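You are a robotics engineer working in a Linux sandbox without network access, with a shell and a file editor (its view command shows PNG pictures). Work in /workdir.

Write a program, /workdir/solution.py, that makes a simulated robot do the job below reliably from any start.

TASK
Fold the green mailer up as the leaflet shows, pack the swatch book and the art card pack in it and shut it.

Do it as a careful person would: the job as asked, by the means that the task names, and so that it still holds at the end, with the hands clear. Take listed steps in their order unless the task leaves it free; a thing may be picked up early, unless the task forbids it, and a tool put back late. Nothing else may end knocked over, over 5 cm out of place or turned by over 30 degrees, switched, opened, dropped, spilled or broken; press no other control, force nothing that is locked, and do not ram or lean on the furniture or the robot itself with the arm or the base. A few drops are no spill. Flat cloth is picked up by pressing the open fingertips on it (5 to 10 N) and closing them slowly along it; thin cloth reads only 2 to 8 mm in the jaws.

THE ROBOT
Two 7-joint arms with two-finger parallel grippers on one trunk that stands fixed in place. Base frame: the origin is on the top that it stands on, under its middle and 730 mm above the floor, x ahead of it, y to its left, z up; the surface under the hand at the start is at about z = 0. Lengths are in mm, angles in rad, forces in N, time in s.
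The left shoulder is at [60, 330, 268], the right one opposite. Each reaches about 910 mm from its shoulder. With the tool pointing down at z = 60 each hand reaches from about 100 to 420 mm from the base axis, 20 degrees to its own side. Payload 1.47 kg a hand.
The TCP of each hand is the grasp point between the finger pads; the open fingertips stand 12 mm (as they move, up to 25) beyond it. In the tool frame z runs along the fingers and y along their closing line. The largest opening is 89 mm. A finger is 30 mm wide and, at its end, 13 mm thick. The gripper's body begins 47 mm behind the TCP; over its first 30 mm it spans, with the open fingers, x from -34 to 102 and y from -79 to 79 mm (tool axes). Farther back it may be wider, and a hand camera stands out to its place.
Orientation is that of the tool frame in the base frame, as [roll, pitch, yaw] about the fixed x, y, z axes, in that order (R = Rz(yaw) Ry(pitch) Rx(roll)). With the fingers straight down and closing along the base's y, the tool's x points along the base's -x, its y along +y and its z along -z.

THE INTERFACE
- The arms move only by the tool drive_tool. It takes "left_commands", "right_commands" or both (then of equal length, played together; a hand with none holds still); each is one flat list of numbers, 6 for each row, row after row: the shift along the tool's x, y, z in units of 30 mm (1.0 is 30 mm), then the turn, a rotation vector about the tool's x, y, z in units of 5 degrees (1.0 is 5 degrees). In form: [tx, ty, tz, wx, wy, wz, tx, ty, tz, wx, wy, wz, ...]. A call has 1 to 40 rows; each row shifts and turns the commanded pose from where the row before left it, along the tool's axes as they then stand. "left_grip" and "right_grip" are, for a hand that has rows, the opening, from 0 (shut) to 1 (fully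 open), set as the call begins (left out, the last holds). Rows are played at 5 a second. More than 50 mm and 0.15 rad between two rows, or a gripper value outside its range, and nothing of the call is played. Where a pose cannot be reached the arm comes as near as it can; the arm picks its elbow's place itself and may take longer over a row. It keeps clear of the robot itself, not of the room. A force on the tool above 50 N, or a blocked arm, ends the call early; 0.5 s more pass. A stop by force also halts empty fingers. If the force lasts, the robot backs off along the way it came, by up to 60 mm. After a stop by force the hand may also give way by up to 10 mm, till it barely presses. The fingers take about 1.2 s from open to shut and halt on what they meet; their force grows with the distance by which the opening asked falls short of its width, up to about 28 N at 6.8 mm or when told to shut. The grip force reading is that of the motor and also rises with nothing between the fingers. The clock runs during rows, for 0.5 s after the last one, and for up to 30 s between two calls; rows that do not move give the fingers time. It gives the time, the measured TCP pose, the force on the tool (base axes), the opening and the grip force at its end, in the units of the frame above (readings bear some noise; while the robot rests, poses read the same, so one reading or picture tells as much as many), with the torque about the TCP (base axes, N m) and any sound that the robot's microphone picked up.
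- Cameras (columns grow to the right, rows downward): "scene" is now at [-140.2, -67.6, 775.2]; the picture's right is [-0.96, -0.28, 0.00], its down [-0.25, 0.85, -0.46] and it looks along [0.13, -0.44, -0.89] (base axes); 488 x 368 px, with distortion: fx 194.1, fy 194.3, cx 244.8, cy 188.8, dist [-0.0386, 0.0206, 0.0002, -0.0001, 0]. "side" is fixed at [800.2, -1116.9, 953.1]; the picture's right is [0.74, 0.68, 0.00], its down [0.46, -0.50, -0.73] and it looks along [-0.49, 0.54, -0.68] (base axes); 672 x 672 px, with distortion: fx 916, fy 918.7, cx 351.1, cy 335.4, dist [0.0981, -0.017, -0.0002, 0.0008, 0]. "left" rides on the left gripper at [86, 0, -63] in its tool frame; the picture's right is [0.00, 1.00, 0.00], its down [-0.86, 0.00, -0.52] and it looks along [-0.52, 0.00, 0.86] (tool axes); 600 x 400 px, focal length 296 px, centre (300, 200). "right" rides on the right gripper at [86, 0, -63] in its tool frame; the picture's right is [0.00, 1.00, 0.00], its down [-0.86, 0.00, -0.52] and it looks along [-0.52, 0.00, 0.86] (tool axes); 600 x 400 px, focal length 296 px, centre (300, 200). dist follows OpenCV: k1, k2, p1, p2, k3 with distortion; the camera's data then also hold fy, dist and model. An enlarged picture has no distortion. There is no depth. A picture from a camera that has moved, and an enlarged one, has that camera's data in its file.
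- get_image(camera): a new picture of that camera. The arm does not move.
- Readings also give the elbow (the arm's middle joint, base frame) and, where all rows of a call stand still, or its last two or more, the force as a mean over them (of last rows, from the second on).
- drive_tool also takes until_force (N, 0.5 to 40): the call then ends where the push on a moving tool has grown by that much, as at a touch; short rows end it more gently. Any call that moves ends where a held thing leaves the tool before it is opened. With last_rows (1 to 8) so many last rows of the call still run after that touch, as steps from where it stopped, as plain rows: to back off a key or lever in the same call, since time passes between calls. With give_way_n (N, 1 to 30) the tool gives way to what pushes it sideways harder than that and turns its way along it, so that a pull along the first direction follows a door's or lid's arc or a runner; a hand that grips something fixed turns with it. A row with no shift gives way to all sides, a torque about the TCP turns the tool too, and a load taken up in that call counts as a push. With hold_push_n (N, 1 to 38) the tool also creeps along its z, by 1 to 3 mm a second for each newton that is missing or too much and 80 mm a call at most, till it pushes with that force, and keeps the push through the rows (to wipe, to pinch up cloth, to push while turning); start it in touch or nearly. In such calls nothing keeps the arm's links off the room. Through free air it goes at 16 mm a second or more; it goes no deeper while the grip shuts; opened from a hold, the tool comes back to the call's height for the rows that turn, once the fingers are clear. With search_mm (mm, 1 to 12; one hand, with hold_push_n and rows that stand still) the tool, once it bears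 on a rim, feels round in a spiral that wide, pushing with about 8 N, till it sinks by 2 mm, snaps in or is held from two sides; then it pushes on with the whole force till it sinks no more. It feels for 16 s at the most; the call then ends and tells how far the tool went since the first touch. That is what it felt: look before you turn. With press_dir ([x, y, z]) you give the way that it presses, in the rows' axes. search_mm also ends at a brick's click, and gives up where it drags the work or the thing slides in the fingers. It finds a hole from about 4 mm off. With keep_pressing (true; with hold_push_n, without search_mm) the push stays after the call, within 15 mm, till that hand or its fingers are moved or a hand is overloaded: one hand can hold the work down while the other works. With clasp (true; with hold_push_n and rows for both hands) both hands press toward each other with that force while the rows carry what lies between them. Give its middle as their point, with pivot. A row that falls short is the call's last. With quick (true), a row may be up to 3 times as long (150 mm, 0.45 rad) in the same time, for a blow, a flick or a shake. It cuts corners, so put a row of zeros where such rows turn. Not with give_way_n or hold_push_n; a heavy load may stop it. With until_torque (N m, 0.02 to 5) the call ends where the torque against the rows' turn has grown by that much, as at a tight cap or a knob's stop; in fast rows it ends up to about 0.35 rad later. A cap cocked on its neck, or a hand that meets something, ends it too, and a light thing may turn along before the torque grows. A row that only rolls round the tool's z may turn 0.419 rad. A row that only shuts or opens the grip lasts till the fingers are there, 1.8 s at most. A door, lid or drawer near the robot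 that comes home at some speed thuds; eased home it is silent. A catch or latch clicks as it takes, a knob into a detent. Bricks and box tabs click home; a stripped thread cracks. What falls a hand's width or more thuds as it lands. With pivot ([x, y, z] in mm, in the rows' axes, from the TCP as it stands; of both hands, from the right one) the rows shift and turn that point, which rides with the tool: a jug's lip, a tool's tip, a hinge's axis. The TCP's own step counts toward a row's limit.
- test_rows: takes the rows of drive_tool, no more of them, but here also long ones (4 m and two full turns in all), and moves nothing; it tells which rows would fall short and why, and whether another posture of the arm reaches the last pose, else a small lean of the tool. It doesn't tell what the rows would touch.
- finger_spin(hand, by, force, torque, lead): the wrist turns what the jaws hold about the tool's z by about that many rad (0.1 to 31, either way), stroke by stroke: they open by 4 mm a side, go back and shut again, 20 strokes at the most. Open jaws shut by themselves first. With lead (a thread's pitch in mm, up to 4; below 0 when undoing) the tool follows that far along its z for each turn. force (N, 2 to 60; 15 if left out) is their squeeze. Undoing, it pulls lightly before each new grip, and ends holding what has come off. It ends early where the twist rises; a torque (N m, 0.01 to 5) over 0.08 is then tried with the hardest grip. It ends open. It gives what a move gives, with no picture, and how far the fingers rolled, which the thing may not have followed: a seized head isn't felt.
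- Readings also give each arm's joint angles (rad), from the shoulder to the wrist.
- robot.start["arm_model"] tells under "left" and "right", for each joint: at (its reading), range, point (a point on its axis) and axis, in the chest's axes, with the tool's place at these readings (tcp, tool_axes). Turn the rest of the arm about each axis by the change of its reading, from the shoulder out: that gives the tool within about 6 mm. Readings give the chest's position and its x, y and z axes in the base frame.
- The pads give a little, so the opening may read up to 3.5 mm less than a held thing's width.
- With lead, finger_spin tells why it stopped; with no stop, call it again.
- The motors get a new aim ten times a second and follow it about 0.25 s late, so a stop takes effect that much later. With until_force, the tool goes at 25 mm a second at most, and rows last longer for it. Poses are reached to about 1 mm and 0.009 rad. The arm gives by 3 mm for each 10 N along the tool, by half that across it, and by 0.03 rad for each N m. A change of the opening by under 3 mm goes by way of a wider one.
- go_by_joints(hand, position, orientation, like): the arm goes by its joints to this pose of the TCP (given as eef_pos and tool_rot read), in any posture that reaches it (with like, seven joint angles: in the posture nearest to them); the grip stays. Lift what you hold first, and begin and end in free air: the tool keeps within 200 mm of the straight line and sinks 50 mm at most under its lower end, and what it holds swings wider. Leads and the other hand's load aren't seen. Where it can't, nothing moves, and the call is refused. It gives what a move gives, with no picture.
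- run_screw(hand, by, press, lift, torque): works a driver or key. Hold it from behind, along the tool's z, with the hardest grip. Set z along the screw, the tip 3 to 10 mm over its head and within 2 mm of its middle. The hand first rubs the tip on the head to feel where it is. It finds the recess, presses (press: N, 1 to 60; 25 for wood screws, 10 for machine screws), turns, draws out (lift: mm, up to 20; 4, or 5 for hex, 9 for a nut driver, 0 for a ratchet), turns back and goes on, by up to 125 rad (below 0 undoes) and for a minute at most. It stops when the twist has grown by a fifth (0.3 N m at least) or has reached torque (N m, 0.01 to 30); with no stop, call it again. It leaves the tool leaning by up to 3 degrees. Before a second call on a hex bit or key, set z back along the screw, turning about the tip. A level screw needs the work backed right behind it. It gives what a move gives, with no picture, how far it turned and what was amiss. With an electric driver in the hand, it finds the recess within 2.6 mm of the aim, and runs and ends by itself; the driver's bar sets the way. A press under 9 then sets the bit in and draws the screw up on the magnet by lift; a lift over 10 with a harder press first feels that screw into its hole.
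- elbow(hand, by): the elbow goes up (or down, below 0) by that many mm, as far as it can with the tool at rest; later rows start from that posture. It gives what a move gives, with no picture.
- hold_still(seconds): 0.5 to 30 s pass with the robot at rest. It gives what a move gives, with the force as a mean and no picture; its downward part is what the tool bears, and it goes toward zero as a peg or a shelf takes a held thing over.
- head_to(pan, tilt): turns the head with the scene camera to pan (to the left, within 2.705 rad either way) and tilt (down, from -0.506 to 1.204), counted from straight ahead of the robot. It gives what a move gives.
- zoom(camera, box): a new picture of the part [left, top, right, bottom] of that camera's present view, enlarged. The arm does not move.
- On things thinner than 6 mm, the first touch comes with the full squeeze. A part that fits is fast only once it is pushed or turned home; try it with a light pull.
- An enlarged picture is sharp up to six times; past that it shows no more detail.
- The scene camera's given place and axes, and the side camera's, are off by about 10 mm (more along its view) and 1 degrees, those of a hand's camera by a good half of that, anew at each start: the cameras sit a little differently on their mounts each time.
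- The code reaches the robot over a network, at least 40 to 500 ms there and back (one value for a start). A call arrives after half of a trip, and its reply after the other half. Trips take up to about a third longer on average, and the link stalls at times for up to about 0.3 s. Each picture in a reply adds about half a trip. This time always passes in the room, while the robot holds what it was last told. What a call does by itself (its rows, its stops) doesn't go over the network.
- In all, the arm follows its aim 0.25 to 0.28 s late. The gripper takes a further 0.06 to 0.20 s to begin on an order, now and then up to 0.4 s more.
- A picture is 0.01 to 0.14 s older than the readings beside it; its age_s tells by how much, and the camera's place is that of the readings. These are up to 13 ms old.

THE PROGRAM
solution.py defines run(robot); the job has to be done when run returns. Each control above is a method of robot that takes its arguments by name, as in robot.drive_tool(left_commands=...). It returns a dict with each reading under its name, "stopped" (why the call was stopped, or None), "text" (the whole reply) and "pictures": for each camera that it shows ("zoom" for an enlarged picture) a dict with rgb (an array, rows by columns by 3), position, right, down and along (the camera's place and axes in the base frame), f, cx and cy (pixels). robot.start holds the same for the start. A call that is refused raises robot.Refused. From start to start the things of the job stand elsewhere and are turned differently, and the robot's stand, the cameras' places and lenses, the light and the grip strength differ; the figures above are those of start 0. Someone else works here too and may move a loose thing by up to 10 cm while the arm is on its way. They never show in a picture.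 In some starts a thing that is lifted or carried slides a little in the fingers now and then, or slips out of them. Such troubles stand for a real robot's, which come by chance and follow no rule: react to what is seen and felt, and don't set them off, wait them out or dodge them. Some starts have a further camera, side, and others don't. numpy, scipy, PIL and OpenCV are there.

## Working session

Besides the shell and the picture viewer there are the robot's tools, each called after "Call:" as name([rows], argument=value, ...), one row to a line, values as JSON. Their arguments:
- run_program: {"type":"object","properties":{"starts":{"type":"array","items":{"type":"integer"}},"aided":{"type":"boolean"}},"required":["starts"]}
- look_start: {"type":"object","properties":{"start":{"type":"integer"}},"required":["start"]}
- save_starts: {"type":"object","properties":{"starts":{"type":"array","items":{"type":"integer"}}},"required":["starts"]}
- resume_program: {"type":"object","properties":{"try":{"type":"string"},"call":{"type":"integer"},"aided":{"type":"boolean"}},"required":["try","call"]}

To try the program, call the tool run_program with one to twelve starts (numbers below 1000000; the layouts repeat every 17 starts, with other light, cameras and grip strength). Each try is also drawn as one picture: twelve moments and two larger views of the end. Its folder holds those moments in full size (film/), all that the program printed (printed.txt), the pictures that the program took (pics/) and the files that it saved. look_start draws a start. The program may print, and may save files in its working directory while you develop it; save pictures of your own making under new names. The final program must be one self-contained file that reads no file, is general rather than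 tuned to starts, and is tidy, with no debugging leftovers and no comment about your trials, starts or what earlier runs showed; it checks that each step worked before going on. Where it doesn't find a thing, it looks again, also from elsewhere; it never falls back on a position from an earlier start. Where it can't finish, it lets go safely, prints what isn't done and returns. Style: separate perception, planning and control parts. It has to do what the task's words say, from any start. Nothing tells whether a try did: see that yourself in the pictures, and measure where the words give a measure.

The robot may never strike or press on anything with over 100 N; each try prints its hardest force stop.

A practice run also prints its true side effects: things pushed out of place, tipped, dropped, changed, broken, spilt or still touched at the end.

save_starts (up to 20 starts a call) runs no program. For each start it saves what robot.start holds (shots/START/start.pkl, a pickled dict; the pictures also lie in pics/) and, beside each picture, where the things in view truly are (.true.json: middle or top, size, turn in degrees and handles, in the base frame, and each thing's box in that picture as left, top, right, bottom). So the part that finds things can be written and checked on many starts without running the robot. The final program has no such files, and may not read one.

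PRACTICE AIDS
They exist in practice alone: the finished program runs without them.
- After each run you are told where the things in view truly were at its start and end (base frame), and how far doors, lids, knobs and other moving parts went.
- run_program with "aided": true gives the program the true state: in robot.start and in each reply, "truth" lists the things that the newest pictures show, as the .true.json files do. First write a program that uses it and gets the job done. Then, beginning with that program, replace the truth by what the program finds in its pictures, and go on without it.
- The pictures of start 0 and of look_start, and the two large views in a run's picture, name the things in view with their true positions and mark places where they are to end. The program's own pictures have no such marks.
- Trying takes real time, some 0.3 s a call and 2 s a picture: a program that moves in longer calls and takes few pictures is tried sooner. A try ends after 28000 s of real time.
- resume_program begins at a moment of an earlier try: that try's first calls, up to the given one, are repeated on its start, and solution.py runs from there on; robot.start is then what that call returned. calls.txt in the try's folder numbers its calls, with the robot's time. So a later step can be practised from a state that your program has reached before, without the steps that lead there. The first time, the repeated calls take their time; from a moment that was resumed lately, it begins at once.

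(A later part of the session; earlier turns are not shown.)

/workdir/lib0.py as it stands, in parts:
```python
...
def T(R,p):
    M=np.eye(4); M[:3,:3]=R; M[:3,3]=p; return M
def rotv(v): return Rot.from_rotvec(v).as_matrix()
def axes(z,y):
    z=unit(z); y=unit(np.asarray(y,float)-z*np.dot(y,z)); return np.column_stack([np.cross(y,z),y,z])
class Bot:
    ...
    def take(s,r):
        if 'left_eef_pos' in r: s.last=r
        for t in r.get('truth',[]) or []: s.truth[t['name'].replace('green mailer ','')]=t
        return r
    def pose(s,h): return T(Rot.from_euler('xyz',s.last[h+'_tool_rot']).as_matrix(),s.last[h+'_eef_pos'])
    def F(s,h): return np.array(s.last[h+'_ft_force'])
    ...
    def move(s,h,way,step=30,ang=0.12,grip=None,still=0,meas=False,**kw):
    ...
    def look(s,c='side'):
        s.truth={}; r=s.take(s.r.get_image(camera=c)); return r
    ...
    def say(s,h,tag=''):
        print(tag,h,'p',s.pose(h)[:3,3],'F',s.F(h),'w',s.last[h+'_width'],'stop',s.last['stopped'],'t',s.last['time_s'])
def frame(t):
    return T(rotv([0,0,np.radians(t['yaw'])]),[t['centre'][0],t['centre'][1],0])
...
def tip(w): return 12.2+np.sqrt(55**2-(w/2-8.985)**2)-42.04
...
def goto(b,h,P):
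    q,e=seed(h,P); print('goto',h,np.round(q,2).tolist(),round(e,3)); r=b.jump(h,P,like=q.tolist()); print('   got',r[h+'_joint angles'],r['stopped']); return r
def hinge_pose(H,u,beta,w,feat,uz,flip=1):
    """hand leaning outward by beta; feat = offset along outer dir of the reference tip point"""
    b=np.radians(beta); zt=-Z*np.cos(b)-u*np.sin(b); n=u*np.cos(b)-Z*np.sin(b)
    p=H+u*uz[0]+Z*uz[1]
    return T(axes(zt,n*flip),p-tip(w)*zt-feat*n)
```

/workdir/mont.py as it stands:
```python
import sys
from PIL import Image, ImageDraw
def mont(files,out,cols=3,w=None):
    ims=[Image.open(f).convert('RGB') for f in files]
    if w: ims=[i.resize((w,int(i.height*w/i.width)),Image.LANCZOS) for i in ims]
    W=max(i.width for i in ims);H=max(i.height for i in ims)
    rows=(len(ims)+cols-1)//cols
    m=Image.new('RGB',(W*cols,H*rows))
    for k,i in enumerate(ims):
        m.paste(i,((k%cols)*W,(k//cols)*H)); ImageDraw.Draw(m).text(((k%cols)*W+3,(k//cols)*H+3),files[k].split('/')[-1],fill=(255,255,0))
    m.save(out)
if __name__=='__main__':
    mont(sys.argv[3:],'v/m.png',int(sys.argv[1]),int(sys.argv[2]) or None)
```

Call:
run_program(starts=[11], aided=true)

```text
start 11: the program ran to its end; ended at 44 s after 33 calls; force stops 0; side effects: none; picture: runs/009_start11/film.png
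truly, at the start (base frame, mm): green mailer middle [183.0, -136.0, 2.0], turned 67.0 degrees; swatch book middle [235.0, -498.0, 9.0], turned -14.0 degrees; green mailer inside top [179.0, -134.0, 3.0], turned 67.0 degrees; art card pack middle [239.0, 204.0, 9.0], turned -97.0 degrees; green mailer right front ear middle [302.0, -68.0, 2.0], turned to -0.0 degrees (shut 90.0, open 0.0); green mailer front wall middle [260.0, -169.0, 2.0], turned to 0.0 degrees (shut 90.0, open 0.0); green mailer right wall top middle [242.0, 5.0, 2.0], turned to 0.0 degrees (shut 90.0, open 0.0); green mailer right inner wall middle [255.0, 35.0, 2.0], turned to 0.0 degrees (shut 90.0, open 0.0); green mailer right outer wall middle [229.0, -26.0, 2.0], turned to -0.0 degrees (shut 90.0, open 0.0); green mailer left front ear middle [217.0, -269.0, 2.0], turned to -0.0 degrees (shut 90.0, open 0.0); green mailer right back ear middle [148.0, -4.0, 2.0], turned to 0.0 degrees (shut 90.0, open 0.0)
truly, at the end (base frame, mm): green mailer middle [183.0, -137.0, 2.0], turned 67.0 degrees; swatch book middle [235.0, -498.0, 9.0], turned -14.0 degrees; green mailer inside top [179.0, -136.0, 3.0], turned 67.0 degrees; art card pack middle [239.0, 204.0, 9.0], turned -97.0 degrees; green mailer front wall middle [260.0, -170.0, 2.0], turned to 0.1 degrees (shut 90.0, open 0.0); green mailer right front ear middle [302.0, -69.0, 2.0], turned to 0.0 degrees (shut 90.0, open 0.0); green mailer right outer wall middle [229.0, -28.0, 2.0], turned to 0.0 degrees (shut 90.0, open 0.0); green mailer right wall top middle [242.0, 4.0, 2.0], turned to -0.0 degrees (shut 90.0, open 0.0); green mailer back wall middle [105.0, -104.0, 2.0], turned to -0.0 degrees (shut 90.0, open 0.0); green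 mailer right back ear middle [148.0, -5.0, 2.0], turned to 0.0 degrees (shut 90.0, open 0.0); green mailer left front ear middle [217.0, -270.0, 2.0], turned to 0.0 degrees (shut 90.0, open 0.0); green mailer right inner wall middle [255.0, 34.0, 2.0], turned to -0.0 degrees (shut 90.0, open 0.0); green mailer left outer wall middle [137.0, -247.0, 2.0], turned to 0.0 degrees (shut 90.0, open 0.0); green mailer left back ear middle [64.0, -205.0, 2.0], turned to 0.0 degrees (shut 90.0, open 0.0); green mailer left wall top middle [123.0, -278.0, 2.0], turned to -0.0 degrees (shut 90.0, open 0.0); green mailer lid middle [28.0, -72.0, 2.0], turned to 0.0 degrees (shut 90.0, open 0.0)
truly, parts that move: green mailer right front ear turns from 90 (shut) to 0 (open) degrees: -0 at the start, -0 to -0 on the way, 0 at the end; green mailer front wall turns from 90 (shut) to 0 (open) degrees: 0 at the start, 0 to 0.1 on the way, 0.1 at the end; green mailer right wall top turns from 90 (shut) to 0 (open) degrees: 0 at the start, 0 to 0 on the way, -0 at the end; green mailer right inner wall turns from 90 (shut) to 0 (open) degrees: 0 at the start, 0 to 0 on the way, -0 at the end; green mailer right outer wall turns from 90 (shut) to 0 (open) degrees: -0 at the start, -0 to -0 on the way, 0 at the end; green mailer left front ear turns from 90 (shut) to 0 (open) degrees: -0 at the start, -0 to -0 on the way, 0 at the end; green mailer right back ear turns from 90 (shut) to 0 (open) degrees: 0 at the start, 0 to 0 on the way, 0 at the end; green mailer back wall turns from 90 (shut) to 0 (open) degrees: -0 at the start, -0 to -0 on the way, -0 at the end
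goto left [1.13, 0.37, -0.0, 2.0, 0.04, 0.8, 2.27] 0.0
   got [1.129, 0.372, -0.003, 2.009, 0.045, 0.792, 2.262] None
press E [65.8  0.4] I [-3.3  3.2] F [-2.1  7.7] w 62.9 ff 2.3 fw 0.0 [183.0, -136.0, 2.0] 0
squeeze E [62.7  0.3] I [-0.3  2.9] F [-1.   9.1] w 56.8 ff 3.1 fw 0.0 [184.0, -137.0, 2.0] 0
squeeze E [58.7  0.8] I [1.6 2.9] F [3.2 5.8] w 50.9 ff 2.9 fw 0.0 [181.0, -136.0, 2.0] 0
tilt0 E [57.9  2.6] I [1.1 2.8] F [0.9 5.8] w 50.5 ff 1.3 fw 0.0 [181.0, -136.0, 2.0] 0
tilt-3 E [56.3  4.6] I [0.5 2.7] F [1.7 2.2] w 49.5 ff 0.1 fw 0.0 [181.0, -136.0, 2.0] 0
tilt-7 E [54.7  8.5] I [-1.6  1.7] F [-0.6  7.1] w 50.4 ff 1.8 fw 0.0 [181.0, -136.0, 2.0] 0
tilt-12 E [52.5 12.6] I [-3.3  0.9] F [-1.5  8.2] w 50.7 ff 1.5 fw 0.0 [181.0, -136.0, 2.0] 0
tilt-20 E [50.3 19.5] I [-3.2  0.4] F [-3.3  5.9] w 50.5 ff 0.9 fw 0.0 [181.0, -137.0, 2.0] 0
tilt-30 E [46.3 26.6] I [-2.8 -1.9] F [-0.8  2.7] w 50.5 ff 0.0 fw 0.1 [183.0, -137.0, 2.0] 0
tilt-45 E [41.4 34.9] I [-2.  -1.8] F [-0.   2.1] w 50.5 ff 0.2 fw 0.1 [183.0, -137.0, 2.0] 0
open E [54.2 47.4] I [-1.8  0.2] F [-0.1  3. ] w 66.9 ff 0.3 fw 0.1 [183.0, -137.0, 2.0] 0
away E [ 30.1 107.4] I [-25.2  60.7] F [0.6 0.9] w 66.1 ff 0.0 fw 0.1 [183.0, -137.0, 2.0] 0
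later E [ 30.2 107.4] I [-25.1  60.7] F [0.9 0.3] w 66.1 ff 0.0 fw 0.1 [183.0, -137.0, 2.0] 0
```

```bash
cd /workdir; python3 mont.py 2 0 runs/009_start11/pics/*zoom.png
```

```text
(no output)
```

View /workdir/v/m.png

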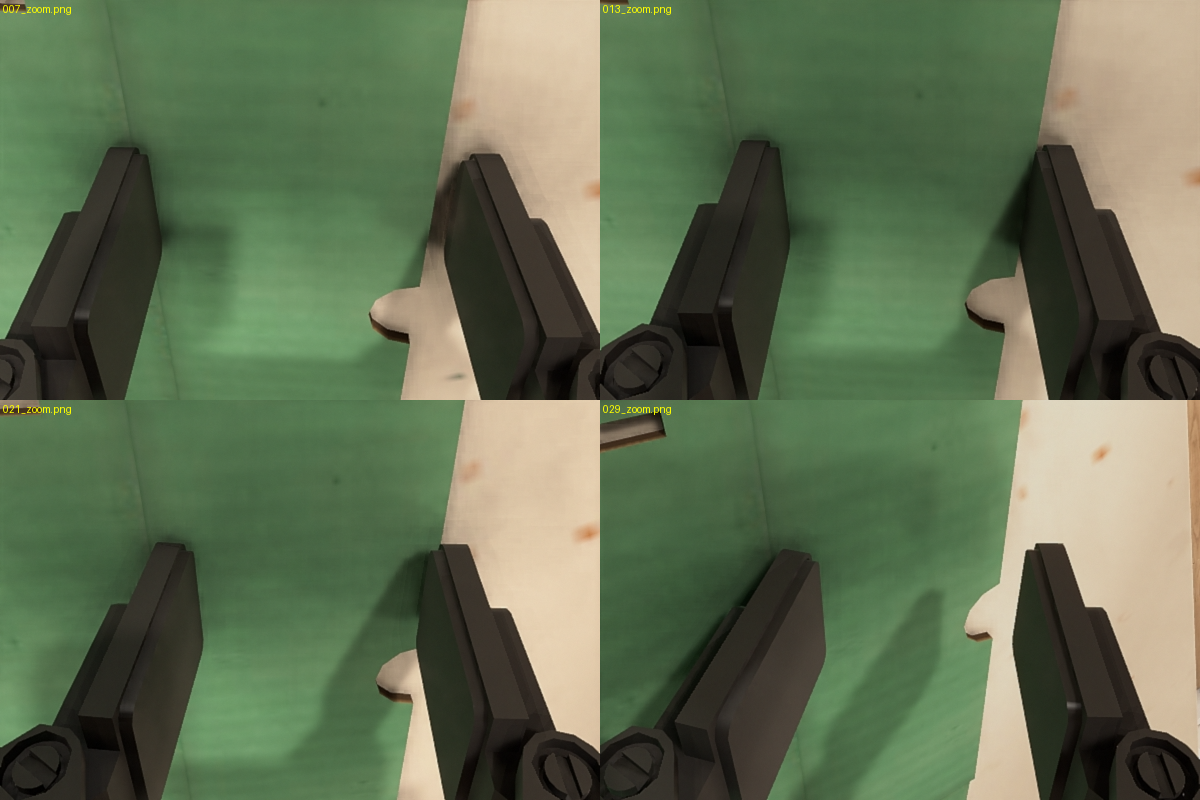

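```bash
cd /workdir; cat > exp.py <<'E'
def run(robot):
    b=Bot(robot)
    h='left'
    def MM(): return frame(b.truth['green mailer'])
    def rep(tag,look=True):
        X=b.pose(h); w=b.last['left_width']; E=(X@[0,sg*w/2,tip(w),1])[:3]; I=(X@[0,-sg*(w/2),tip(w),1])[:3]
        if look: b.look()
        t=b.truth
        print(tag,'E',np.array([(E-H)@u,E[2]]),'I',np.array([(I-H)@u,I[2]]),'F',np.array([b.F(h)@u,b.F(h)[2]]),'w',w,'ff',b.last[h+'_finger_force'],'fw',t['front wall']['now'],t['green mailer']['centre'],t['green mailer']['tilt'])
    M=MM(); u=-M[:3,1]; H=(M@[35,-54,0,1])[:3]; sg=1
    w=72
    P=lambda beta,w,uz: hinge_pose(H,u,beta,w,-w/2,uz,1)
    b.move(h,b.cmd[h],grip=w/88.9,still=1)
    goto(b,h,P(0,w,(-40,60)))
    for uu in (-40,85):
      for be in (-3,-15,-30,-45):
        b.move(h,P(be,w,(uu,16)))
        b.move(h,P(be,w,(uu,-3)),step=2,until_force=4); b.move(h,b.cmd[h],still=3); rep('t%d'%be,False)
        b.move(h,P(be,w,(uu,16)))
    b.move(h,P(2.2,w,(-7,20)))
    b.move(h,P(2.2,w,(-7,8)),still=2)
    b.move(h,P(2.2,w,(-7,-3)),step=2,still=2); rep('press')
    w=62
    b.move(h,P(2.2,w,(-5,-3)),grip=w/88.9,step=1,still=4); rep('squeeze')
    for be in (0,-3,-7,-12,-20,-30,-45):
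        b.move(h,P(be,w,(-5,-2)),ang=0.03,still=2); rep('tilt%d'%be)
        if be in(-7,-30): robot.zoom(camera='left',box=[150,180,450,380])
    b.move(h,P(-45,76,(-5,2)),grip=76/88.9,still=4); rep('open')
    b.move(h,P(-45,76,(-30,60)),still=4); rep('away')
    b.take(robot.hold_still(seconds=10)); rep('later')
E
cat lib0.py exp.py > solution.py
```

```text
(no output)
```

Call:
run_program(starts=[11], aided=true)

```text
start 11: the program ran to its end; ended at 89 s after 62 calls; force stops 0; side effects: none; picture: runs/010_start11/film.png
truly, at the start (base frame, mm): green mailer middle [183.0, -136.0, 2.0], turned 67.0 degrees; swatch book middle [235.0, -498.0, 9.0], turned -14.0 degrees; green mailer inside top [179.0, -134.0, 3.0], turned 67.0 degrees; art card pack middle [239.0, 204.0, 9.0], turned -97.0 degrees; green mailer right front ear middle [302.0, -68.0, 2.0], turned to -0.0 degrees (shut 90.0, open 0.0); green mailer front wall middle [260.0, -169.0, 2.0], turned to 0.0 degrees (shut 90.0, open 0.0); green mailer right wall top middle [242.0, 5.0, 2.0], turned to 0.0 degrees (shut 90.0, open 0.0); green mailer right inner wall middle [255.0, 35.0, 2.0], turned to 0.0 degrees (shut 90.0, open 0.0); green mailer right outer wall middle [229.0, -26.0, 2.0], turned to -0.0 degrees (shut 90.0, open 0.0); green mailer left front ear middle [217.0, -269.0, 2.0], turned to -0.0 degrees (shut 90.0, open 0.0); green mailer right back ear middle [148.0, -4.0, 2.0], turned to 0.0 degrees (shut 90.0, open 0.0)
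truly, at the end (base frame, mm): green mailer middle [186.0, -138.0, 2.0], turned 67.0 degrees; swatch book middle [235.0, -498.0, 9.0], turned -14.0 degrees; art card pack middle [239.0, 204.0, 9.0], turned -97.0 degrees; green mailer front wall middle [263.0, -171.0, 2.0], turned to 0.8 degrees (shut 90.0, open 0.0); green mailer right front ear middle [305.0, -71.0, 2.0], turned to 0.0 degrees (shut 90.0, open 0.0); green mailer right outer wall middle [233.0, -29.0, 2.0], turned to 0.0 degrees (shut 90.0, open 0.0); green mailer right wall top middle [247.0, 2.0, 2.0], turned to 0.0 degrees (shut 90.0, open 0.0); green mailer back wall middle [108.0, -104.0, 2.0], turned to -0.0 degrees (shut 90.0, open 0.0); green mailer right back ear middle [153.0, -5.0, 2.0], turned to 0.0 degrees (shut 90.0, open 0.0); green mailer left front ear middle [219.0, -271.0, 2.0], turned to -0.0 degrees (shut 90.0, open 0.0); green mailer right inner wall middle [260.0, 33.0, 2.0], turned to 0.0 degrees (shut 90.0, open 0.0); green mailer left outer wall middle [139.0, -247.0, 2.0], turned to -0.0 degrees (shut 90.0, open 0.0); green mailer left back ear middle [66.0, -205.0, 2.0], turned to 0.0 degrees (shut 90.0, open 0.0); green mailer left wall top middle [125.0, -278.0, 2.0], turned to 0.0 degrees (shut 90.0, open 0.0); green mailer lid middle [32.0, -71.0, 2.0], turned to 0.0 degrees (shut 90.0, open 0.0); green mailer right lid wing middle [71.0, 20.0, 2.0], turned to 0.0 degrees (shut 90.0, open 0.0)
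truly, parts that move: green mailer right front ear turns from 90 (shut) to 0 (open) degrees: -0 at the start, -0 to -0 on the way, 0 at the end; green mailer front wall turns from 90 (shut) to 0 (open) degrees: 0 at the start, 0 to 1.8 on the way, 0.8 at the end; green mailer right wall top turns from 90 (shut) to 0 (open) degrees: 0 at the start, 0 to 0 on the way, 0 at the end; green mailer right inner wall turns from 90 (shut) to 0 (open) degrees: 0 at the start, 0 to 0 on the way, 0 at the end; green mailer right outer wall turns from 90 (shut) to 0 (open) degrees: -0 at the start, -0 to 0.1 on the way, 0 at the end; green mailer left front ear turns from 90 (shut) to 0 (open) degrees: -0 at the start, -0 to -0 on the way, -0 at the end; green mailer right back ear turns from 90 (shut) to 0 (open) degrees: 0 at the start, 0 to 0 on the way, 0 at the end; green mailer back wall turns from 90 (shut) to 0 (open) degrees: -0 at the start, -0 to -0 on the way, -0 at the end
goto left [1.19, 0.28, -0.0, 2.15, 0.0, 0.71, 2.36] 0.0
   got [1.192, 0.283, -0.003, 2.154, -0.003, 0.707, 2.36] None
t-3 E [32.4  6.8] I [-39.7   3.2] F [-0.4  1.3] w 72.2 ff 1.2 fw 0.0 [183.0, -136.0, 2.0] 0
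t-15 E [29.4 23.7] I [-40.4   5.1] F [-0.3  1.4] w 72.2 ff 0.4 fw 0.0 [183.0, -136.0, 2.0] 0
t-30 E [21.7 43.9] I [-40.1   7.6] F [1.  1.6] w 71.7 ff 0.1 fw 0.0 [183.0, -136.0, 2.0] 0
t-45 E [10.7 60.5] I [-40.4   9.7] F [0.4 0.4] w 72.0 ff 0.1 fw 0.0 [183.0, -137.0, 2.0] 0
t-3 E [157.6   4.3] I [85.7  0.6] F [0.7 0.1] w 72.0 ff 0.2 fw 0.0 [183.0, -137.0, 2.0] 0
t-15 E [153.3  21.2] I [83.7  2.5] F [-0.8  0.7] w 72.0 ff 0.3 fw 0.0 [183.0, -137.0, 2.0] 0
t-30 E [145.6  40.6] I [83.2  4.7] F [-0.5  0.2] w 72.0 ff 0.7 fw 0.0 [183.0, -137.0, 2.0] 0
t-45 E [136.1  57.7] I [85.9  7. ] F [0.9 0.2] w 71.4 ff 0.1 fw 0.0 [183.0, -137.0, 2.0] 0
press E [67.1  0.3] I [-6.3  2.8] F [-2.1 10.7] w 73.4 ff 3.5 fw 0.1 [183.0, -137.0, 2.0] 0
squeeze E [62.   0.5] I [-2.1  2.6] F [2.8 7.1] w 64.2 ff 4.9 fw 0.0 [183.0, -137.0, 2.0] 0
tilt0 E [61.3  2.6] I [-2.4  2.7] F [2.2 6.5] w 63.7 ff 4.3 fw 1.8 [183.0, -137.0, 2.0] 0
tilt-3 E [58.6  6. ] I [-3.2  3.2] F [0.6 2.6] w 61.9 ff 0.1 fw 0.8 [182.0, -137.0, 2.0] 0
tilt-7 E [55.7  8.5] I [-7.5  1.4] F [-2.6  8.5] w 63.6 ff 2.6 fw 0.8 [182.0, -137.0, 2.0] 0
tilt-12 E [54.  13.6] I [-8.3  1. ] F [-2.6  7.5] w 63.6 ff 2.9 fw 0.8 [182.0, -137.0, 2.0] 0
tilt-20 E [51.8 20.3] I [-7.7 -1. ] F [-1.6  3.9] w 63.2 ff 1.5 fw 0.8 [185.0, -138.0, 2.0] 0
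tilt-30 E [48.2 29. ] I [-6.5 -2.6] F [-0.8  2.2] w 63.2 ff 0.6 fw 0.8 [186.0, -138.0, 2.0] 0
tilt-45 E [42.1 37.4] I [-6.4 -3.2] F [-1.   3.7] w 63.2 ff 0.5 fw 0.8 [186.0, -138.0, 2.0] 0
open E [53.5 51. ] I [-5.4  1.7] F [-0.8  2.5] w 76.8 ff 0.2 fw 0.8 [186.0, -138.0, 2.0] 0
away E [ 33.9 108.8] I [-24.3  59.8] F [-0.8  0. ] w 76.1 ff 0.1 fw 0.8 [186.0, -138.0, 2.0] 0
later E [ 33.9 108.8] I [-24.3  59.8] F [0.2 0.3] w 76.1 ff 0.0 fw 0.8 [186.0, -138.0, 2.0] 0
```

```bash
cd /workdir
cat > exp.py <<'E'
def run(robot):
    b=Bot(robot)
    h='left'
    def MM(): return frame(b.truth['green mailer'])
    def rep(tag,look=True):
        X=b.pose(h); w=b.last['left_width']; E=(X@[0,sg*w/2,tip(w),1])[:3]
        if look: b.look()
        t=b.truth
        print(tag,'E',np.array([(E-H)@u,E[2]]),'F',np.array([b.F(h)@u,b.F(h)[2]]),'hold',b.F('right'),'w',w,'fw',t['front wall']['now'],t['green mailer']['centre'],t['green mailer']['tilt'],b.last['stopped'])
    M=MM(); u=-M[:3,1]; H=(M@[45,-54,0,1])[:3]; sg=1
    # holder
    HP=lambda z: hinge_pose((M@[-70,0,0,1])[:3],-M[:3,0],10,0,0,(0,z),1)
    b.move('right',b.cmd['right'],grip=0,still=1)
    goto(b,'right',T(axes([0,0,-1],[0,1,0]),[330,-400,200]))
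    X=HP(80); print(X[:3,0]); 
    if X[0,0]<0: HP=lambda z: hinge_pose((M@[-70,0,0,1])[:3],-M[:3,0],10,0,0,(0,z),-1)
    goto(b,'right',HP(80))
    b.move('right',HP(8)); b.move('right',HP(0),step=2,until_force=3)
    b.move('right',b.cmd['right'],still=8,hold_push_n=20,keep_pressing=True); b.say('right')
    w=88.9; sg=-1
    P=lambda beta,uz: hinge_pose(H,u,beta,w,w/2,uz,sg)
    goto(b,h,P(4,(68,60)))
    b.move(h,P(4,(68,5)))
    b.move(h,P(4,(68,-2)),step=2,until_force=2);rep('table',0)
    b.move(h,P(4,(62,0.3)),step=2,still=2); rep('near',0)
    d=(P(4,(0,0))[:3,:3].T@-u).tolist()
    b.move(h,b.cmd[h],still=8,hold_push_n=7,press_dir=d); rep('push')
    for dz in (2,2,3,5,8,10,10):
        X=b.cmd[h].copy(); X[2,3]+=dz
        b.move(h,X,step=1,still=3,hold_push_n=7,press_dir=d); rep('up')
    X=b.cmd[h].copy(); X[:3,3]+=u*25
    b.move(h,X,step=5,still=2); rep('back')
    b.take(robot.hold_still(seconds=10)); rep('later')
E
cat lib0.py exp.py > solution.py
```

```text
(no output)
```

Call:
run_program(starts=[11], aided=true)

```text
start 11: the program crashed; ended at 5 s after 3 calls; force stops 0; side effects: none; picture: runs/011_start11/film.png
truly, at the start (base frame, mm): green mailer middle [183.0, -136.0, 2.0], turned 67.0 degrees; swatch book middle [235.0, -498.0, 9.0], turned -14.0 degrees; green mailer inside top [179.0, -134.0, 3.0], turned 67.0 degrees; art card pack middle [239.0, 204.0, 9.0], turned -97.0 degrees; green mailer right front ear middle [302.0, -68.0, 2.0], turned to -0.0 degrees (shut 90.0, open 0.0); green mailer front wall middle [260.0, -169.0, 2.0], turned to 0.0 degrees (shut 90.0, open 0.0); green mailer right wall top middle [242.0, 5.0, 2.0], turned to 0.0 degrees (shut 90.0, open 0.0); green mailer right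 inner wall middle [255.0, 35.0, 2.0], turned to 0.0 degrees (shut 90.0, open 0.0); green mailer right outer wall middle [229.0, -26.0, 2.0], turned to -0.0 degrees (shut 90.0, open 0.0); green mailer left front ear middle [217.0, -269.0, 2.0], turned to -0.0 degrees (shut 90.0, open 0.0); green mailer right back ear middle [148.0, -4.0, 2.0], turned to 0.0 degrees (shut 90.0, open 0.0)
truly, at the end (base frame, mm): green mailer middle [183.0, -136.0, 2.0], turned 67.0 degrees; swatch book middle [235.0, -498.0, 9.0], turned -14.0 degrees; green mailer inside top [179.0, -134.0, 3.0], turned 67.0 degrees; art card pack middle [239.0, 204.0, 9.0], turned -97.0 degrees; green mailer left front ear middle [217.0, -269.0, 2.0], turned to -0.0 degrees (shut 90.0, open 0.0); green mailer left inner wall middle [110.0, -307.0, 2.0], turned to 0.0 degrees (shut 90.0, open 0.0); green mailer left wall top middle [123.0, -277.0, 2.0], turned to 0.0 degrees (shut 90.0, open 0.0); green mailer front wall middle [260.0, -169.0, 2.0], turned to 0.0 degrees (shut 90.0, open 0.0); green mailer left outer wall middle [136.0, -246.0, 2.0], turned to -0.0 degrees (shut 90.0, open 0.0); green mailer right front ear middle [302.0, -68.0, 2.0], turned to -0.0 degrees (shut 90.0, open 0.0); green mailer right wall top middle [242.0, 5.0, 2.0], turned to 0.0 degrees (shut 90.0, open 0.0); green mailer right inner wall middle [255.0, 35.0, 2.0], turned to 0.0 degrees (shut 90.0, open 0.0); green mailer right outer wall middle [229.0, -26.0, 2.0], turned to -0.0 degrees (shut 90.0, open 0.0); green mailer left back ear middle [64.0, -204.0, 2.0], turned to 0.0 degrees (shut 90.0, open 0.0); green mailer back wall middle [105.0, -103.0, 2.0], turned to -0.0 degrees (shut 90.0, open 0.0); green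 mailer right back ear middle [148.0, -4.0, 2.0], turned to 0.0 degrees (shut 90.0, open 0.0)
truly, parts that move: green mailer right front ear turns from 90 (shut) to 0 (open) degrees: -0 at the start, -0 to -0 on the way, -0 at the end; green mailer front wall turns from 90 (shut) to 0 (open) degrees: 0 at the start, 0 to 0 on the way, 0 at the end; green mailer right wall top turns from 90 (shut) to 0 (open) degrees: 0 at the start, 0 to 0 on the way, 0 at the end; green mailer right inner wall turns from 90 (shut) to 0 (open) degrees: 0 at the start, 0 to 0 on the way, 0 at the end; green mailer right outer wall turns from 90 (shut) to 0 (open) degrees: -0 at the start, -0 to -0 on the way, -0 at the end; green mailer left front ear turns from 90 (shut) to 0 (open) degrees: -0 at the start, -0 to -0 on the way, -0 at the end; green mailer right back ear turns from 90 (shut) to 0 (open) degrees: 0 at the start, 0 to 0 on the way, 0 at the end; green mailer left inner wall turns from 90 (shut) to 0 (open) degrees: 0 at the start, 0 to 0 on the way, 0 at the end
goto right [-0.25, -0.66, 0.0, 2.7, 0.0, 1.1, 2.89] 0.0
   got [-0.269, -0.66, 0.016, 2.697, 0.01, 1.105, 2.88] None
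[ 0.9 -0.4  0. ]
goto right [0.82, -1.97, 0.06, 3.11, 0.12, 1.63, 1.22] 0.427
Traceback (most recent call last):
  File "solution.py", line 106, in run
    goto(b,'right',HP(80))
    ~~~~^^^^^^^^^^^^^^^^^^
  File "solution.py", line 84, in goto
    q,e=seed(h,P); print('goto',h,np.round(q,2).tolist(),round(e,3)); r=b.jump(h,P,like=q.tolist()); print('   got',r[h+'_joint angles'],r['stopped']); return r
                                                                        ~~~~~~^^^^^^^^^^^^^^^^^^^^^
  File "solution.py", line 42, in jump
    r=s.take(s.r.go_by_joints(hand=h,position=P[:3,3].tolist(),orientation=Rot.from_matrix(P[:3,:3]).as_euler('xyz').tolist(),**kw)); s.cmd[h]=P.copy(); return r
             ~~~~~~~~~~~~~~~~^^^^^^^^^^^^^^^^^^^^^^^^^^^^^^^^^^^^^^^^^^^^^^^^^^^^^^^^^^^^^^^^^^^^^^^^^^^^^^^^^^^^^^^^^^^^^^^^^^^^^^
Refused: it found no way there; nothing moved
```

Call:
run_program(starts=[7], aided=true)

```text
start 7: the program ran to its end; ended at 54 s after 30 calls; force stops 0; side effects: mailer is still touched; picture: runs/012_start7/film.png
truly, at the start (base frame, mm): green mailer middle [214.0, -49.0, 2.0], turned 119.0 degrees; swatch book middle [284.0, -487.0, 9.0], turned -60.0 degrees; green mailer inside top [211.0, -51.0, 3.0], turned 119.0 degrees; art card pack middle [18.0, 129.0, 9.0], turned 39.0 degrees; pan tray leaflet middle [-206.0, -840.0, 393.0], turned -90.0 degrees; green mailer left front ear middle [340.0, -103.0, 2.0], turned to -0.0 degrees (shut 90.0, open 0.0); green mailer front wall middle [287.0, -8.0, 2.0], turned to 0.0 degrees (shut 90.0, open 0.0); green mailer left outer wall middle [272.0, -153.0, 2.0], turned to -0.0 degrees (shut 90.0, open 0.0); green mailer left wall top middle [289.0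, -182.0, 2.0], turned to 0.0 degrees (shut 90.0, open 0.0); green mailer left inner wall middle [305.0, -211.0, 2.0], turned to 0.0 degrees (shut 90.0, open 0.0); green mailer right front ear middle [233.0, 86.0, 2.0], turned to -0.0 degrees (shut 90.0, open 0.0)
truly, at the end (base frame, mm): green mailer middle [213.0, -48.0, 2.0], turned 121.0 degrees; swatch book middle [284.0, -487.0, 9.0], turned -60.0 degrees; green mailer inside top [209.0, -50.0, 3.0], turned 121.0 degrees; art card pack middle [18.0, 129.0, 9.0], turned 39.0 degrees; green mailer left outer wall middle [274.0, -151.0, 2.0], turned to 0.1 degrees (shut 90.0, open 0.0); green mailer front wall middle [285.0, -5.0, 2.0], turned to 0.0 degrees (shut 90.0, open 0.0); green mailer left wall top middle [291.0, -180.0, 2.0], turned to -0.0 degrees (shut 90.0, open 0.0); green mailer right front ear middle [229.0, 88.0, 2.0], turned to 0.0 degrees (shut 90.0, open 0.0); green mailer left front ear middle [340.0, -99.0, 2.0], turned to 0.0 degrees (shut 90.0, open 0.0); green mailer left back ear middle [197.0, -184.0, 2.0], turned to 0.1 degrees (shut 90.0, open 0.0); green mailer right outer wall middle [152.0, 54.0, 2.0], turned to -0.0 degrees (shut 90.0, open 0.0); green mailer left inner wall middle [308.0, -208.0, 2.0], turned to -0.0 degrees (shut 90.0, open 0.0); green mailer back wall middle [140.0, -92.0, 2.0], turned to 0.0 degrees (shut 90.0, open 0.0); green mailer right wall top middle [135.0, 83.0, 2.0], turned to -0.0 degrees (shut 90.0, open 0.0); green mailer right inner wall middle [118.0, 112.0, 2.0], turned to -0.0 degrees (shut 90.0, open 0.0); green mailer right back ear middle [86.0, 3.0, 2.0], turned to 0.0 degrees (shut 90.0, open 0.0)
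truly, parts that move: green mailer left front ear turns from 90 (shut) to 0 (open) degrees: -0 at the start, -0 to -0 on the way, 0 at the end; green mailer front wall turns from 90 (shut) to 0 (open) degrees: 0 at the start, 0 to 5 on the way, 0 at the end; green mailer left outer wall turns from 90 (shut) to 0 (open) degrees: -0 at the start, -0 to 0.1 on the way, 0.1 at the end; green mailer left wall top turns from 90 (shut) to 0 (open) degrees: 0 at the start, 0 to 0 on the way, -0 at the end; green mailer left inner wall turns from 90 (shut) to 0 (open) degrees: 0 at the start, 0 to 0 on the way, -0 at the end; green mailer right front ear turns from 90 (shut) to 0 (open) degrees: -0 at the start, -0 to -0 on the way, 0 at the end; green mailer left back ear turns from 90 (shut) to 0 (open) degrees: 0 at the start, 0 to 0.1 on the way, 0.1 at the end; green mailer left lid wing turns from 90 (shut) to 0 (open) degrees: 0 at the start, 0 to 0 on the way, -0 at the end
goto right [-0.25, -0.66, 0.0, 2.7, 0.0, 1.1, 2.89] 0.0
   got [-0.267, -0.66, 0.014, 2.698, 0.01, 1.103, 2.88] None
[ 0.9  0.5 -0. ]
goto right [0.76, -0.46, -0.0, 2.88, 0.27, 0.69, 0.05] 0.0
   got [0.757, -0.456, 0.002, 2.882, 0.265, 0.691, 0.049] None
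 right p [ 250.7 -113.4   27.1] F [-3.9 -5.3 18.2] w 0.0 stop None t 14.1
goto left [0.96, -0.07, -0.0, 2.62, 0.12, 0.6, -0.21] 0.0
   got [0.927, -0.066, 0.033, 2.618, 0.126, 0.597, -0.208] None
table E [67.3  0.5] F [-0.2  0.6] hold [-4.3 -4.6 18. ] w 89.0 fw 0.0 [214.0, -48.0, 2.0] 0 stopped in row 4 (left hand): the force on the tool changed by as much as was asked; the commanded pose now lies on the row's line, as far along as the tool got
near E [62.5  0.7] F [-0.7  2.2] hold [-1.8 -6.8 20.2] w 89.0 fw 0.0 [214.0, -48.0, 2.0] 0 None
push E [59.8  0.8] F [ 6.8 -0.2] hold [-3.1 -6.3 21.7] w 89.0 fw 0.0 [214.0, -48.0, 2.0] 0 None
up E [59.2  2.2] F [ 6.8 -0.3] hold [-3.1 -5.1 20. ] w 89.0 fw 1.4 [213.0, -48.0, 2.0] 0 None
up E [59.1  3.8] F [7.2 0.2] hold [-4.4 -5.3 19.5] w 89.3 fw 2.9 [213.0, -48.0, 2.0] 0 None
up E [58.  6.] F [ 6.3 -1.5] hold [-4.  -5.2 19.9] w 88.7 fw 5.0 [213.0, -49.0, 2.0] 0 None
up E [53.8 12.7] F [0.3 0.5] hold [-4.6 -3.6 19.1] w 88.7 fw 0.0 [213.0, -49.0, 2.0] 0 None
up E [28.9 20.3] F [3.7 0.2] hold [-3.5 -5.3 18.7] w 88.7 fw 0.0 [213.0, -49.0, 2.0] 0 None
up E [25.2 25.7] F [ 6.8 -8.5] hold [-5.5 -7.5 19.9] w 88.7 fw 0.0 [213.0, -49.0, 2.0] 0 None
up E [26.3 36.6] F [ 7.7 -4.3] hold [-5.5 -6.9 18.7] w 88.7 fw 0.0 [213.0, -49.0, 2.0] 0 None
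back E [48.7 42.3] F [-0.1 -0.3] hold [-4.4 -3.8 21.9] w 88.7 fw 0.0 [213.0, -49.0, 2.0] 0 None
later E [48.6 42.3] F [-0.5 -0.4] hold [-3.7 -3.6 21.1] w 88.7 fw 0.0 [213.0, -48.0, 2.0] 0 None
```

```bash
cd /workdir; cat > exp.py <<'E'
def run(robot):
    b=Bot(robot)
    h='right'
    def MM(): return frame(b.truth['green mailer'])
    def rep(tag,look=True):
        X=b.pose(h); w=b.last[h+'_width']; E=(X@[0,sg*w/2,tip(w),1])[:3]
        F=b.F(h); tq=-(np.cross(X[:3,3]-H-1.5*Z,F)/1000+b.last[h+'_moment'])@np.cross(u,Z)
        if look: b.look()
        t=b.truth
        print(tag,'E',np.array([(E-H)@u,E[2]]),'F',np.array([F@u,F[2]]),'tq %.3f'%tq,[t.get(n,{}).get('now') for n in names],t['green mailer']['centre'],t['green mailer']['yaw'],b.last['stopped'])
    M=MM(); u=-M[:3,0]; H=(M@[-88.3,0,0,1])[:3]; sg=1
    names=['left outer wall','left wall top','left inner wall']
    HP=lambda z: hinge_pose((M@[65,20,0,1])[:3],M[:3,0],20,0,0,(0,z),1)
    b.move('left',b.cmd['left'],grip=0,still=1)
    X=HP(80); print(X[:3,0]); 
    goto(b,'left',HP(80))
    b.move('left',HP(8)); b.move('left',HP(0),step=2,until_force=3)
    b.move('left',b.cmd['left'],still=8,hold_push_n=25,keep_pressing=True); b.say('left')
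    w=88.9; sg=-1
    P=lambda beta,uz: hinge_pose(H,u,beta,w,w/2,uz,sg)
    print(P(0,(0,0))[:3,0])
    goto(b,h,P(3,(133,100)))
    b.move(h,P(3,(133,5)))
    b.move(h,P(3,(133,-2)),step=2,until_force=2);rep('table',0)
    b.move(h,P(3,(127,0.2)),step=2,still=2); rep('near',0)
    d=(P(3,(0,0))[:3,:3].T@-u).tolist()
    b.move(h,b.cmd[h],still=8,hold_push_n=7,press_dir=d); rep('push')
    for dz in (15,15,15):
        X=b.cmd[h].copy(); X[2,3]+=dz
        b.move(h,X,step=2,still=2,hold_push_n=7,press_dir=d); rep('up')
    X=b.cmd[h].copy(); X[:3,3]+=u*30
    b.move(h,X,step=5,still=2); rep('back')
    X=b.cmd[h].copy(); X[2,3]=150
    b.move(h,X,grip=0)
    # front wall from below
    M=MM(); u=-M[:3,1]; H=(M@[-45,-54,0,1])[:3]; w=0; names=['front wall']
    P=lambda beta,uz: hinge_pose(H,u,beta,0,0,uz,-1)
    print(P(60,(0,0))[:3,0])
    goto(b,h,P(65,(100,100)))
    b.move(h,P(65,(80,-16))); b.move(h,P(65,(52,-16)),step=5,until_force=5); rep('under')
    def A(a,r=48,off=9):
        a=np.radians(a); return (r*np.cos(a)+off*np.sin(a),1.5+r*np.sin(a)-off*np.cos(a))
    prev=0
    for a in (5,10,20,30,45,60,75,90,110,130):
        b.move(h,[P(65,A(x)) for x in np.arange(prev,a+.1,5)],step=5,still=4); rep('at%d'%a); prev=a
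        if a in (20,45,90,130):
            back=max(a-50,-5)
            b.move(h,[P(65,A(x)) for x in np.arange(a,back-.1,-5)],step=5,still=2); rep('   released'); prev=back
    b.take(robot.hold_still(seconds=10)); rep('later')
    b.take(robot.hold_still(seconds=30)); rep('later')
E
cat lib0.py exp.py > solution.py
```

```text
(no output)
```

Call:
run_program(starts=[6], aided=true)

```text
start 6: the program ran to its end; ended at 133 s after 56 calls; force stops 0; side effects: mailer is still touched; picture: runs/013_start6/film.png
truly, at the start (base frame, mm): green mailer middle [265.0, -9.0, 2.0], turned 92.0 degrees; swatch book middle [246.0, -392.0, 9.0], turned 88.0 degrees; green mailer inside top [261.0, -9.0, 3.0], turned 92.0 degrees; art card pack middle [262.0, 266.0, 9.0], turned 38.0 degrees; green mailer right front ear middle [344.0, 104.0, 2.0], turned to -0.0 degrees (shut 90.0, open 0.0); green mailer front wall middle [349.0, -5.0, 2.0], turned to -0.0 degrees (shut 90.0, open 0.0); green mailer right outer wall middle [260.0, 110.0, 2.0], turned to -0.0 degrees (shut 90.0, open 0.0); green mailer right wall top middle [259.0, 144.0, 2.0], turned to 0.0 degrees (shut 90.0, open 0.0); green mailer right inner wall middle [257.0, 177.0, 2.0], turned to 0.0 degrees (shut 90.0, open 0.0); green mailer left front ear middle [353.0, -114.0, 2.0], turned to -0.0 degrees (shut 90.0, open 0.0); green mailer left inner wall middle [273.0, -195.0, 2.0], turned to 0.0 degrees (shut 90.0, open 0.0); green mailer right back ear middle [178.0, 96.0, 2.0], turned to 0.0 degrees (shut 90.0, open 0.0); green mailer left wall top middle [272.0, -161.0, 2.0], turned to 0.0 degrees (shut 90.0, open 0.0); green mailer back wall middle [181.0, -12.0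, 2.0], turned to -0.0 degrees (shut 90.0, open 0.0); green mailer left outer wall middle [271.0, -128.0, 2.0], turned to -0.0 degrees (shut 90.0, open 0.0); green mailer left back ear middle [187.0, -121.0, 2.0], turned to 0.0 degrees (shut 90.0, open 0.0)
truly, at the end (base frame, mm): green mailer middle [243.0, -14.0, 2.0], turned 80.0 degrees; swatch book middle [246.0, -392.0, 9.0], turned 88.0 degrees; green mailer inside top [239.0, -13.0, 3.0], turned 80.0 degrees; art card pack middle [262.0, 266.0, 9.0], turned 38.0 degrees; green mailer right outer wall middle [264.0, 103.0, 2.0], turned to 0.3 degrees (shut 90.0, open 0.0); green mailer front wall middle [319.0, -28.0, 20.0], turned to 38.2 degrees (shut 90.0, open 0.0); green mailer right back ear middle [180.0, 108.0, 2.0], turned to 1.3 degrees (shut 90.0, open 0.0); green mailer right wall top middle [270.0, 136.0, 2.0], turned to -0.0 degrees (shut 90.0, open 0.0); green mailer right front ear middle [338.0, 79.0, 19.0], turned to -0.7 degrees (shut 90.0, open 0.0); green mailer back wall middle [159.0, 1.0, 2.0], turned to 0.0 degrees (shut 90.0, open 0.0); green mailer left front ear middle [299.0, -135.0, 20.0], turned to -0.0 degrees (shut 90.0, open 0.0); green mailer right inner wall middle [276.0, 169.0, 2.0], turned to -0.0 degrees (shut 90.0, open 0.0); green mailer right lid wing middle [95.0, 114.0, 2.0], turned to 1.3 degrees (shut 90.0, open 0.0); green mailer left outer wall middle [221.0, -131.0, 2.0], turned to 0.3 degrees (shut 90.0, open 0.0); green mailer lid middle [78.0, 16.0, 2.0], turned to -0.0 degrees (shut 90.0, open 0.0); green mailer left wall top middle [215.0, -165.0, 2.0], turned to -0.3 degrees (shut 90.0, open 0.0)
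truly, parts that move: green mailer right front ear turns from 90 (shut) to 0 (open) degrees: -0 at the start, -3.7 to 2.1 on the way, -0.7 at the end; green mailer front wall turns from 90 (shut) to 0 (open) degrees: -0 at the start, -0 to 73.9 on the way, 38.2 at the end; green mailer right outer wall turns from 90 (shut) to 0 (open) degrees: -0 at the start, -0 to 8.4 on the way, 0.3 at the end; green mailer right wall top turns from 90 (shut) to 0 (open) degrees: 0 at the start, 0 to 0 on the way, -0 at the end; green mailer right inner wall turns from 90 (shut) to 0 (open) degrees: 0 at the start, 0 to 0 on the way, -0 at the end; green mailer left front ear turns from 90 (shut) to 0 (open) degrees: -0 at the start, -0 to -0 on the way, -0 at the end; green mailer left inner wall turns from 90 (shut) to 0 (open) degrees: 0 at the start, -0.6 to 11.5 on the way, -0.6 at the end; green mailer right back ear turns from 90 (shut) to 0 (open) degrees: 0 at the start, 0 to 7.7 on the way, 1.3 at the end
left p [242.4  62.6  26. ] F [-0.2  9.7 26.2] w 0.0 stop None t 11.4
[-1. -0.  0.]
goto right [0.57, -0.63, -0.0, 2.95, 0.06, 0.8, -2.65] 0.0
   got [0.595, -0.637, -0.033, 2.955, 0.033, 0.794, -2.635] None
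table E [133.5   0.3] F [0.4 1.8] tq -0.187 [0.1, -0.0, -0.0] [265.0, -12.0, 2.0] 92.0 stopped in row 4 (right hand): the force on the tool changed by as much as was asked; the commanded pose now lies on the row's line, as far along as the tool got
near E [129.1   0.4] F [10.7  2.3] tq -0.348 [-0.0, 0.0, 0.1] [265.0, -12.0, 2.0] 92.0 None
push E [129.2   0.4] F [9.1 2.7] tq -0.322 [-0.0, 0.0, 0.1] [265.0, -12.0, 2.0] 92.0 None
up E [127.5  14.8] F [6.2 1.1] tq -0.021 [1.2, 5.7, 5.5] [265.0, -12.0, 2.0] 92.0 None
up E [123.3  30.8] F [6.1 1.4] tq 0.016 [4.3, 10.1, 9.8] [265.0, -12.0, 2.0] 92.0 None
up E [117.6  46.1] F [3.8 1.5] tq -0.025 [10.0, 12.0, 11.5] [265.0, -12.0, 2.0] 92.0 None
back E [146.   45.3] F [0.8 0.6] tq -0.043 [0.6, -0.6, -0.6] [265.0, -12.0, 2.0] 92.0 None
[ 0. -1.  0.]
goto right [0.41, 1.13, 0.0, 0.86, 0.43, 2.21, 2.0] 0.0
   got [0.435, 1.136, -0.044, 0.848, 0.459, 2.225, 1.99] None
under E [ 53.1 -15.2] F [2.8 1.3] tq -0.076 [1.3] [265.0, -12.0, 2.0] 92.0 None
at5 E [50.9 -3.8] F [ 5.9 -0.6] tq 0.044 [6.6] [263.0, -13.0, 5.0] 91.0 None
at10 E [49.7 -0.2] F [ 2.1 -2.3] tq 0.154 [7.8] [263.0, -13.0, 6.0] 91.0 None
at20 E [48.6  8.5] F [ 0.9 -2.8] tq 0.154 [10.1] [262.0, -13.0, 11.0] 91.0 None
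   released E [52.8 -8. ] F [9.9 4.5] tq -0.199 [5.7] [263.0, -13.0, 2.0] 91.0 None
at30 E [46.2 17.2] F [ 3.2 -2.4] tq 0.206 [13.4] [260.0, -14.0, 13.0] 89.0 None
at45 E [41.7 29.2] F [ 3.1 -1.8] tq 0.156 [23.0] [259.0, -14.0, 16.0] 89.0 None
   released E [53.1 -9.5] F [8.1 4.7] tq -0.251 [8.8] [261.0, -14.0, 2.0] 90.0 None
at60 E [33.1 39. ] F [ 4.  -2.2] tq 0.266 [35.9] [256.0, -15.0, 15.0] 87.0 None
at75 E [22.1 45.3] F [ 3.9 -1.8] tq 0.261 [51.8] [255.0, -16.0, 12.0] 87.0 None
at90 E [10.6 49.6] F [ 3.1 -0.4] tq 0.165 [65.2] [254.0, -16.0, 11.0] 86.0 None
   released E [42.6 27. ] F [0.2 0. ] tq 0.027 [21.6] [255.0, -15.0, 2.0] 86.0 None
at110 E [ 0.2 56. ] F [ 9.5 14.7] tq 0.454 [61.5] [242.0, -14.0, 2.0] 80.0 None
at130 E [-12.   60.6] F [14.3 40.3] tq 1.169 [73.9] [242.0, -14.0, 2.0] 80.0 None
   released E [15.8 48.5] F [0.3 0.3] tq -0.013 [38.3] [242.0, -14.0, 2.0] 80.0 None
later E [15.8 48.6] F [-0.6 -0.2] tq -0.027 [38.3] [242.0, -14.0, 2.0] 80.0 None
later E [15.8 48.6] F [ 0.5 -0.2] tq 0.038 [38.2] [243.0, -14.0, 2.0] 80.0 None
```

```bash
cd /workdir
cat >> lib0.py <<'E'
LOCAL={'front wall':(0,-54),'back wall':(0,54),'left outer wall':(-88.3,0),'right outer wall':(88.3,0)}
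def mframe(tr):
    m=tr['green mailer']; c=np.array(m['centre'][:2]); a0=np.radians(m['yaw'])
    A=[(0,0)];B=[c]
    for n,l in LOCAL.items():
        if n in tr: A.append(l);B.append(tr[n]['pivot'][:2])
    for s,n in((-1,'left'),(1,'right')):
        if all(abs(tr.get(n+k,{'now':9})['now'])<3 for k in(' outer wall',' wall top',' inner wall')):
            A+=[(s*186.05,0),(s*156.1,0),(s*149.3,0)];B+=[tr[n+' inner wall']['centre'][:2],tr[n+' inner wall']['pivot'][:2],tr[n+' wall top']['pivot'][:2]]
    A=np.array(A,float);B=np.array(B,float); a,bb=A-A.mean(0),B-B.mean(0)
    k=2500
    th=np.arctan2((a[:,0]*bb[:,1]-a[:,1]*bb[:,0]).sum()+k*np.sin(a0),(a*bb).sum()+k*np.cos(a0)); R=rotv([0,0,th])
    return T(R,np.r_[B.mean(0)-R[:2,:2]@A.mean(0),0])
def on_panel(H,u,alpha,r,w,flip=1,lean=0):
    """hand in the panel's plane at fold angle alpha, fingertips at radius r"""
    a=np.radians(alpha); d=u*np.cos(a)+Z*np.sin(a); n=u*np.sin(a)-Z*np.cos(a)
    zt=rotv(n*np.radians(lean))@-d
    return T(axes(zt,n*flip),H+1.5*Z+d*r-tip(w)*zt)
E
cat > exp.py <<'E'
def run(robot):
    b=Bot(robot)
    h='right'
    def rep(tag,look=True):
        X=b.pose(h); w=b.last[h+'_width']
        F=b.F(h); tq=-(np.cross(X[:3,3]-H-1.5*Z,F)/1000+b.last[h+'_moment'])@np.cross(u,Z)
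        if look: b.look()
        t=b.truth
        print(tag,'F',np.array([F@u,F[2]]),'w',w,'tq %.3f'%tq,[t.get(n,{}).get('now') for n in names],t['green mailer']['centre'],t['green mailer']['yaw'],b.last['stopped'],b.last['time_s'])
    X=b.pose('left'); X[2,3]+=120; b.move('left',X,meas=True); X[1,3]+=200; b.move('left',X)
    X=b.pose(h); X[:3,3]-=X[:3,2]*40; b.move(h,X,grip=0.45)
    b.look()
    M=mframe(b.truth); u=-M[:3,1]; H=(M@[-40,-54,0,1])[:3]; names=['front wall']
    P=lambda a,r,w=3: on_panel(H,u,a,r,w,-1)
    cur=38
    b.move(h,P(cur,80))
    for a,wait in ((60,0),(60,20),(90,0),(110,0),(130,0),(150,0)):
        b.move(h,P(cur,75),grip=0.45); b.move(h,P(cur,30),step=10); b.move(h,b.cmd[h],grip=0,still=4); rep('grip')
        b.move(h,[P(x,30) for x in np.linspace(cur,a,12)],still=4); rep('at%d'%a)
        if wait: b.take(robot.hold_still(seconds=wait)); rep('held')
        b.move(h,[P(x,30) for x in np.linspace(a,a-25,4)],still=4); rep('  back25',0)
        b.move(h,b.cmd[h],grip=0.6,still=4)
        b.move(h,P(a-35,75),step=10); rep('   released')
        cur=b.truth['front wall']['now']
        M=mframe(b.truth); u=-M[:3,1]; H=(M@[-40,-54,0,1])[:3]
    b.take(robot.hold_still(seconds=30)); rep('later')
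    b.take(robot.hold_still(seconds=30)); rep('later')
E
cat lib0.py exp.py > solution.py
```

```text
(no output)
```

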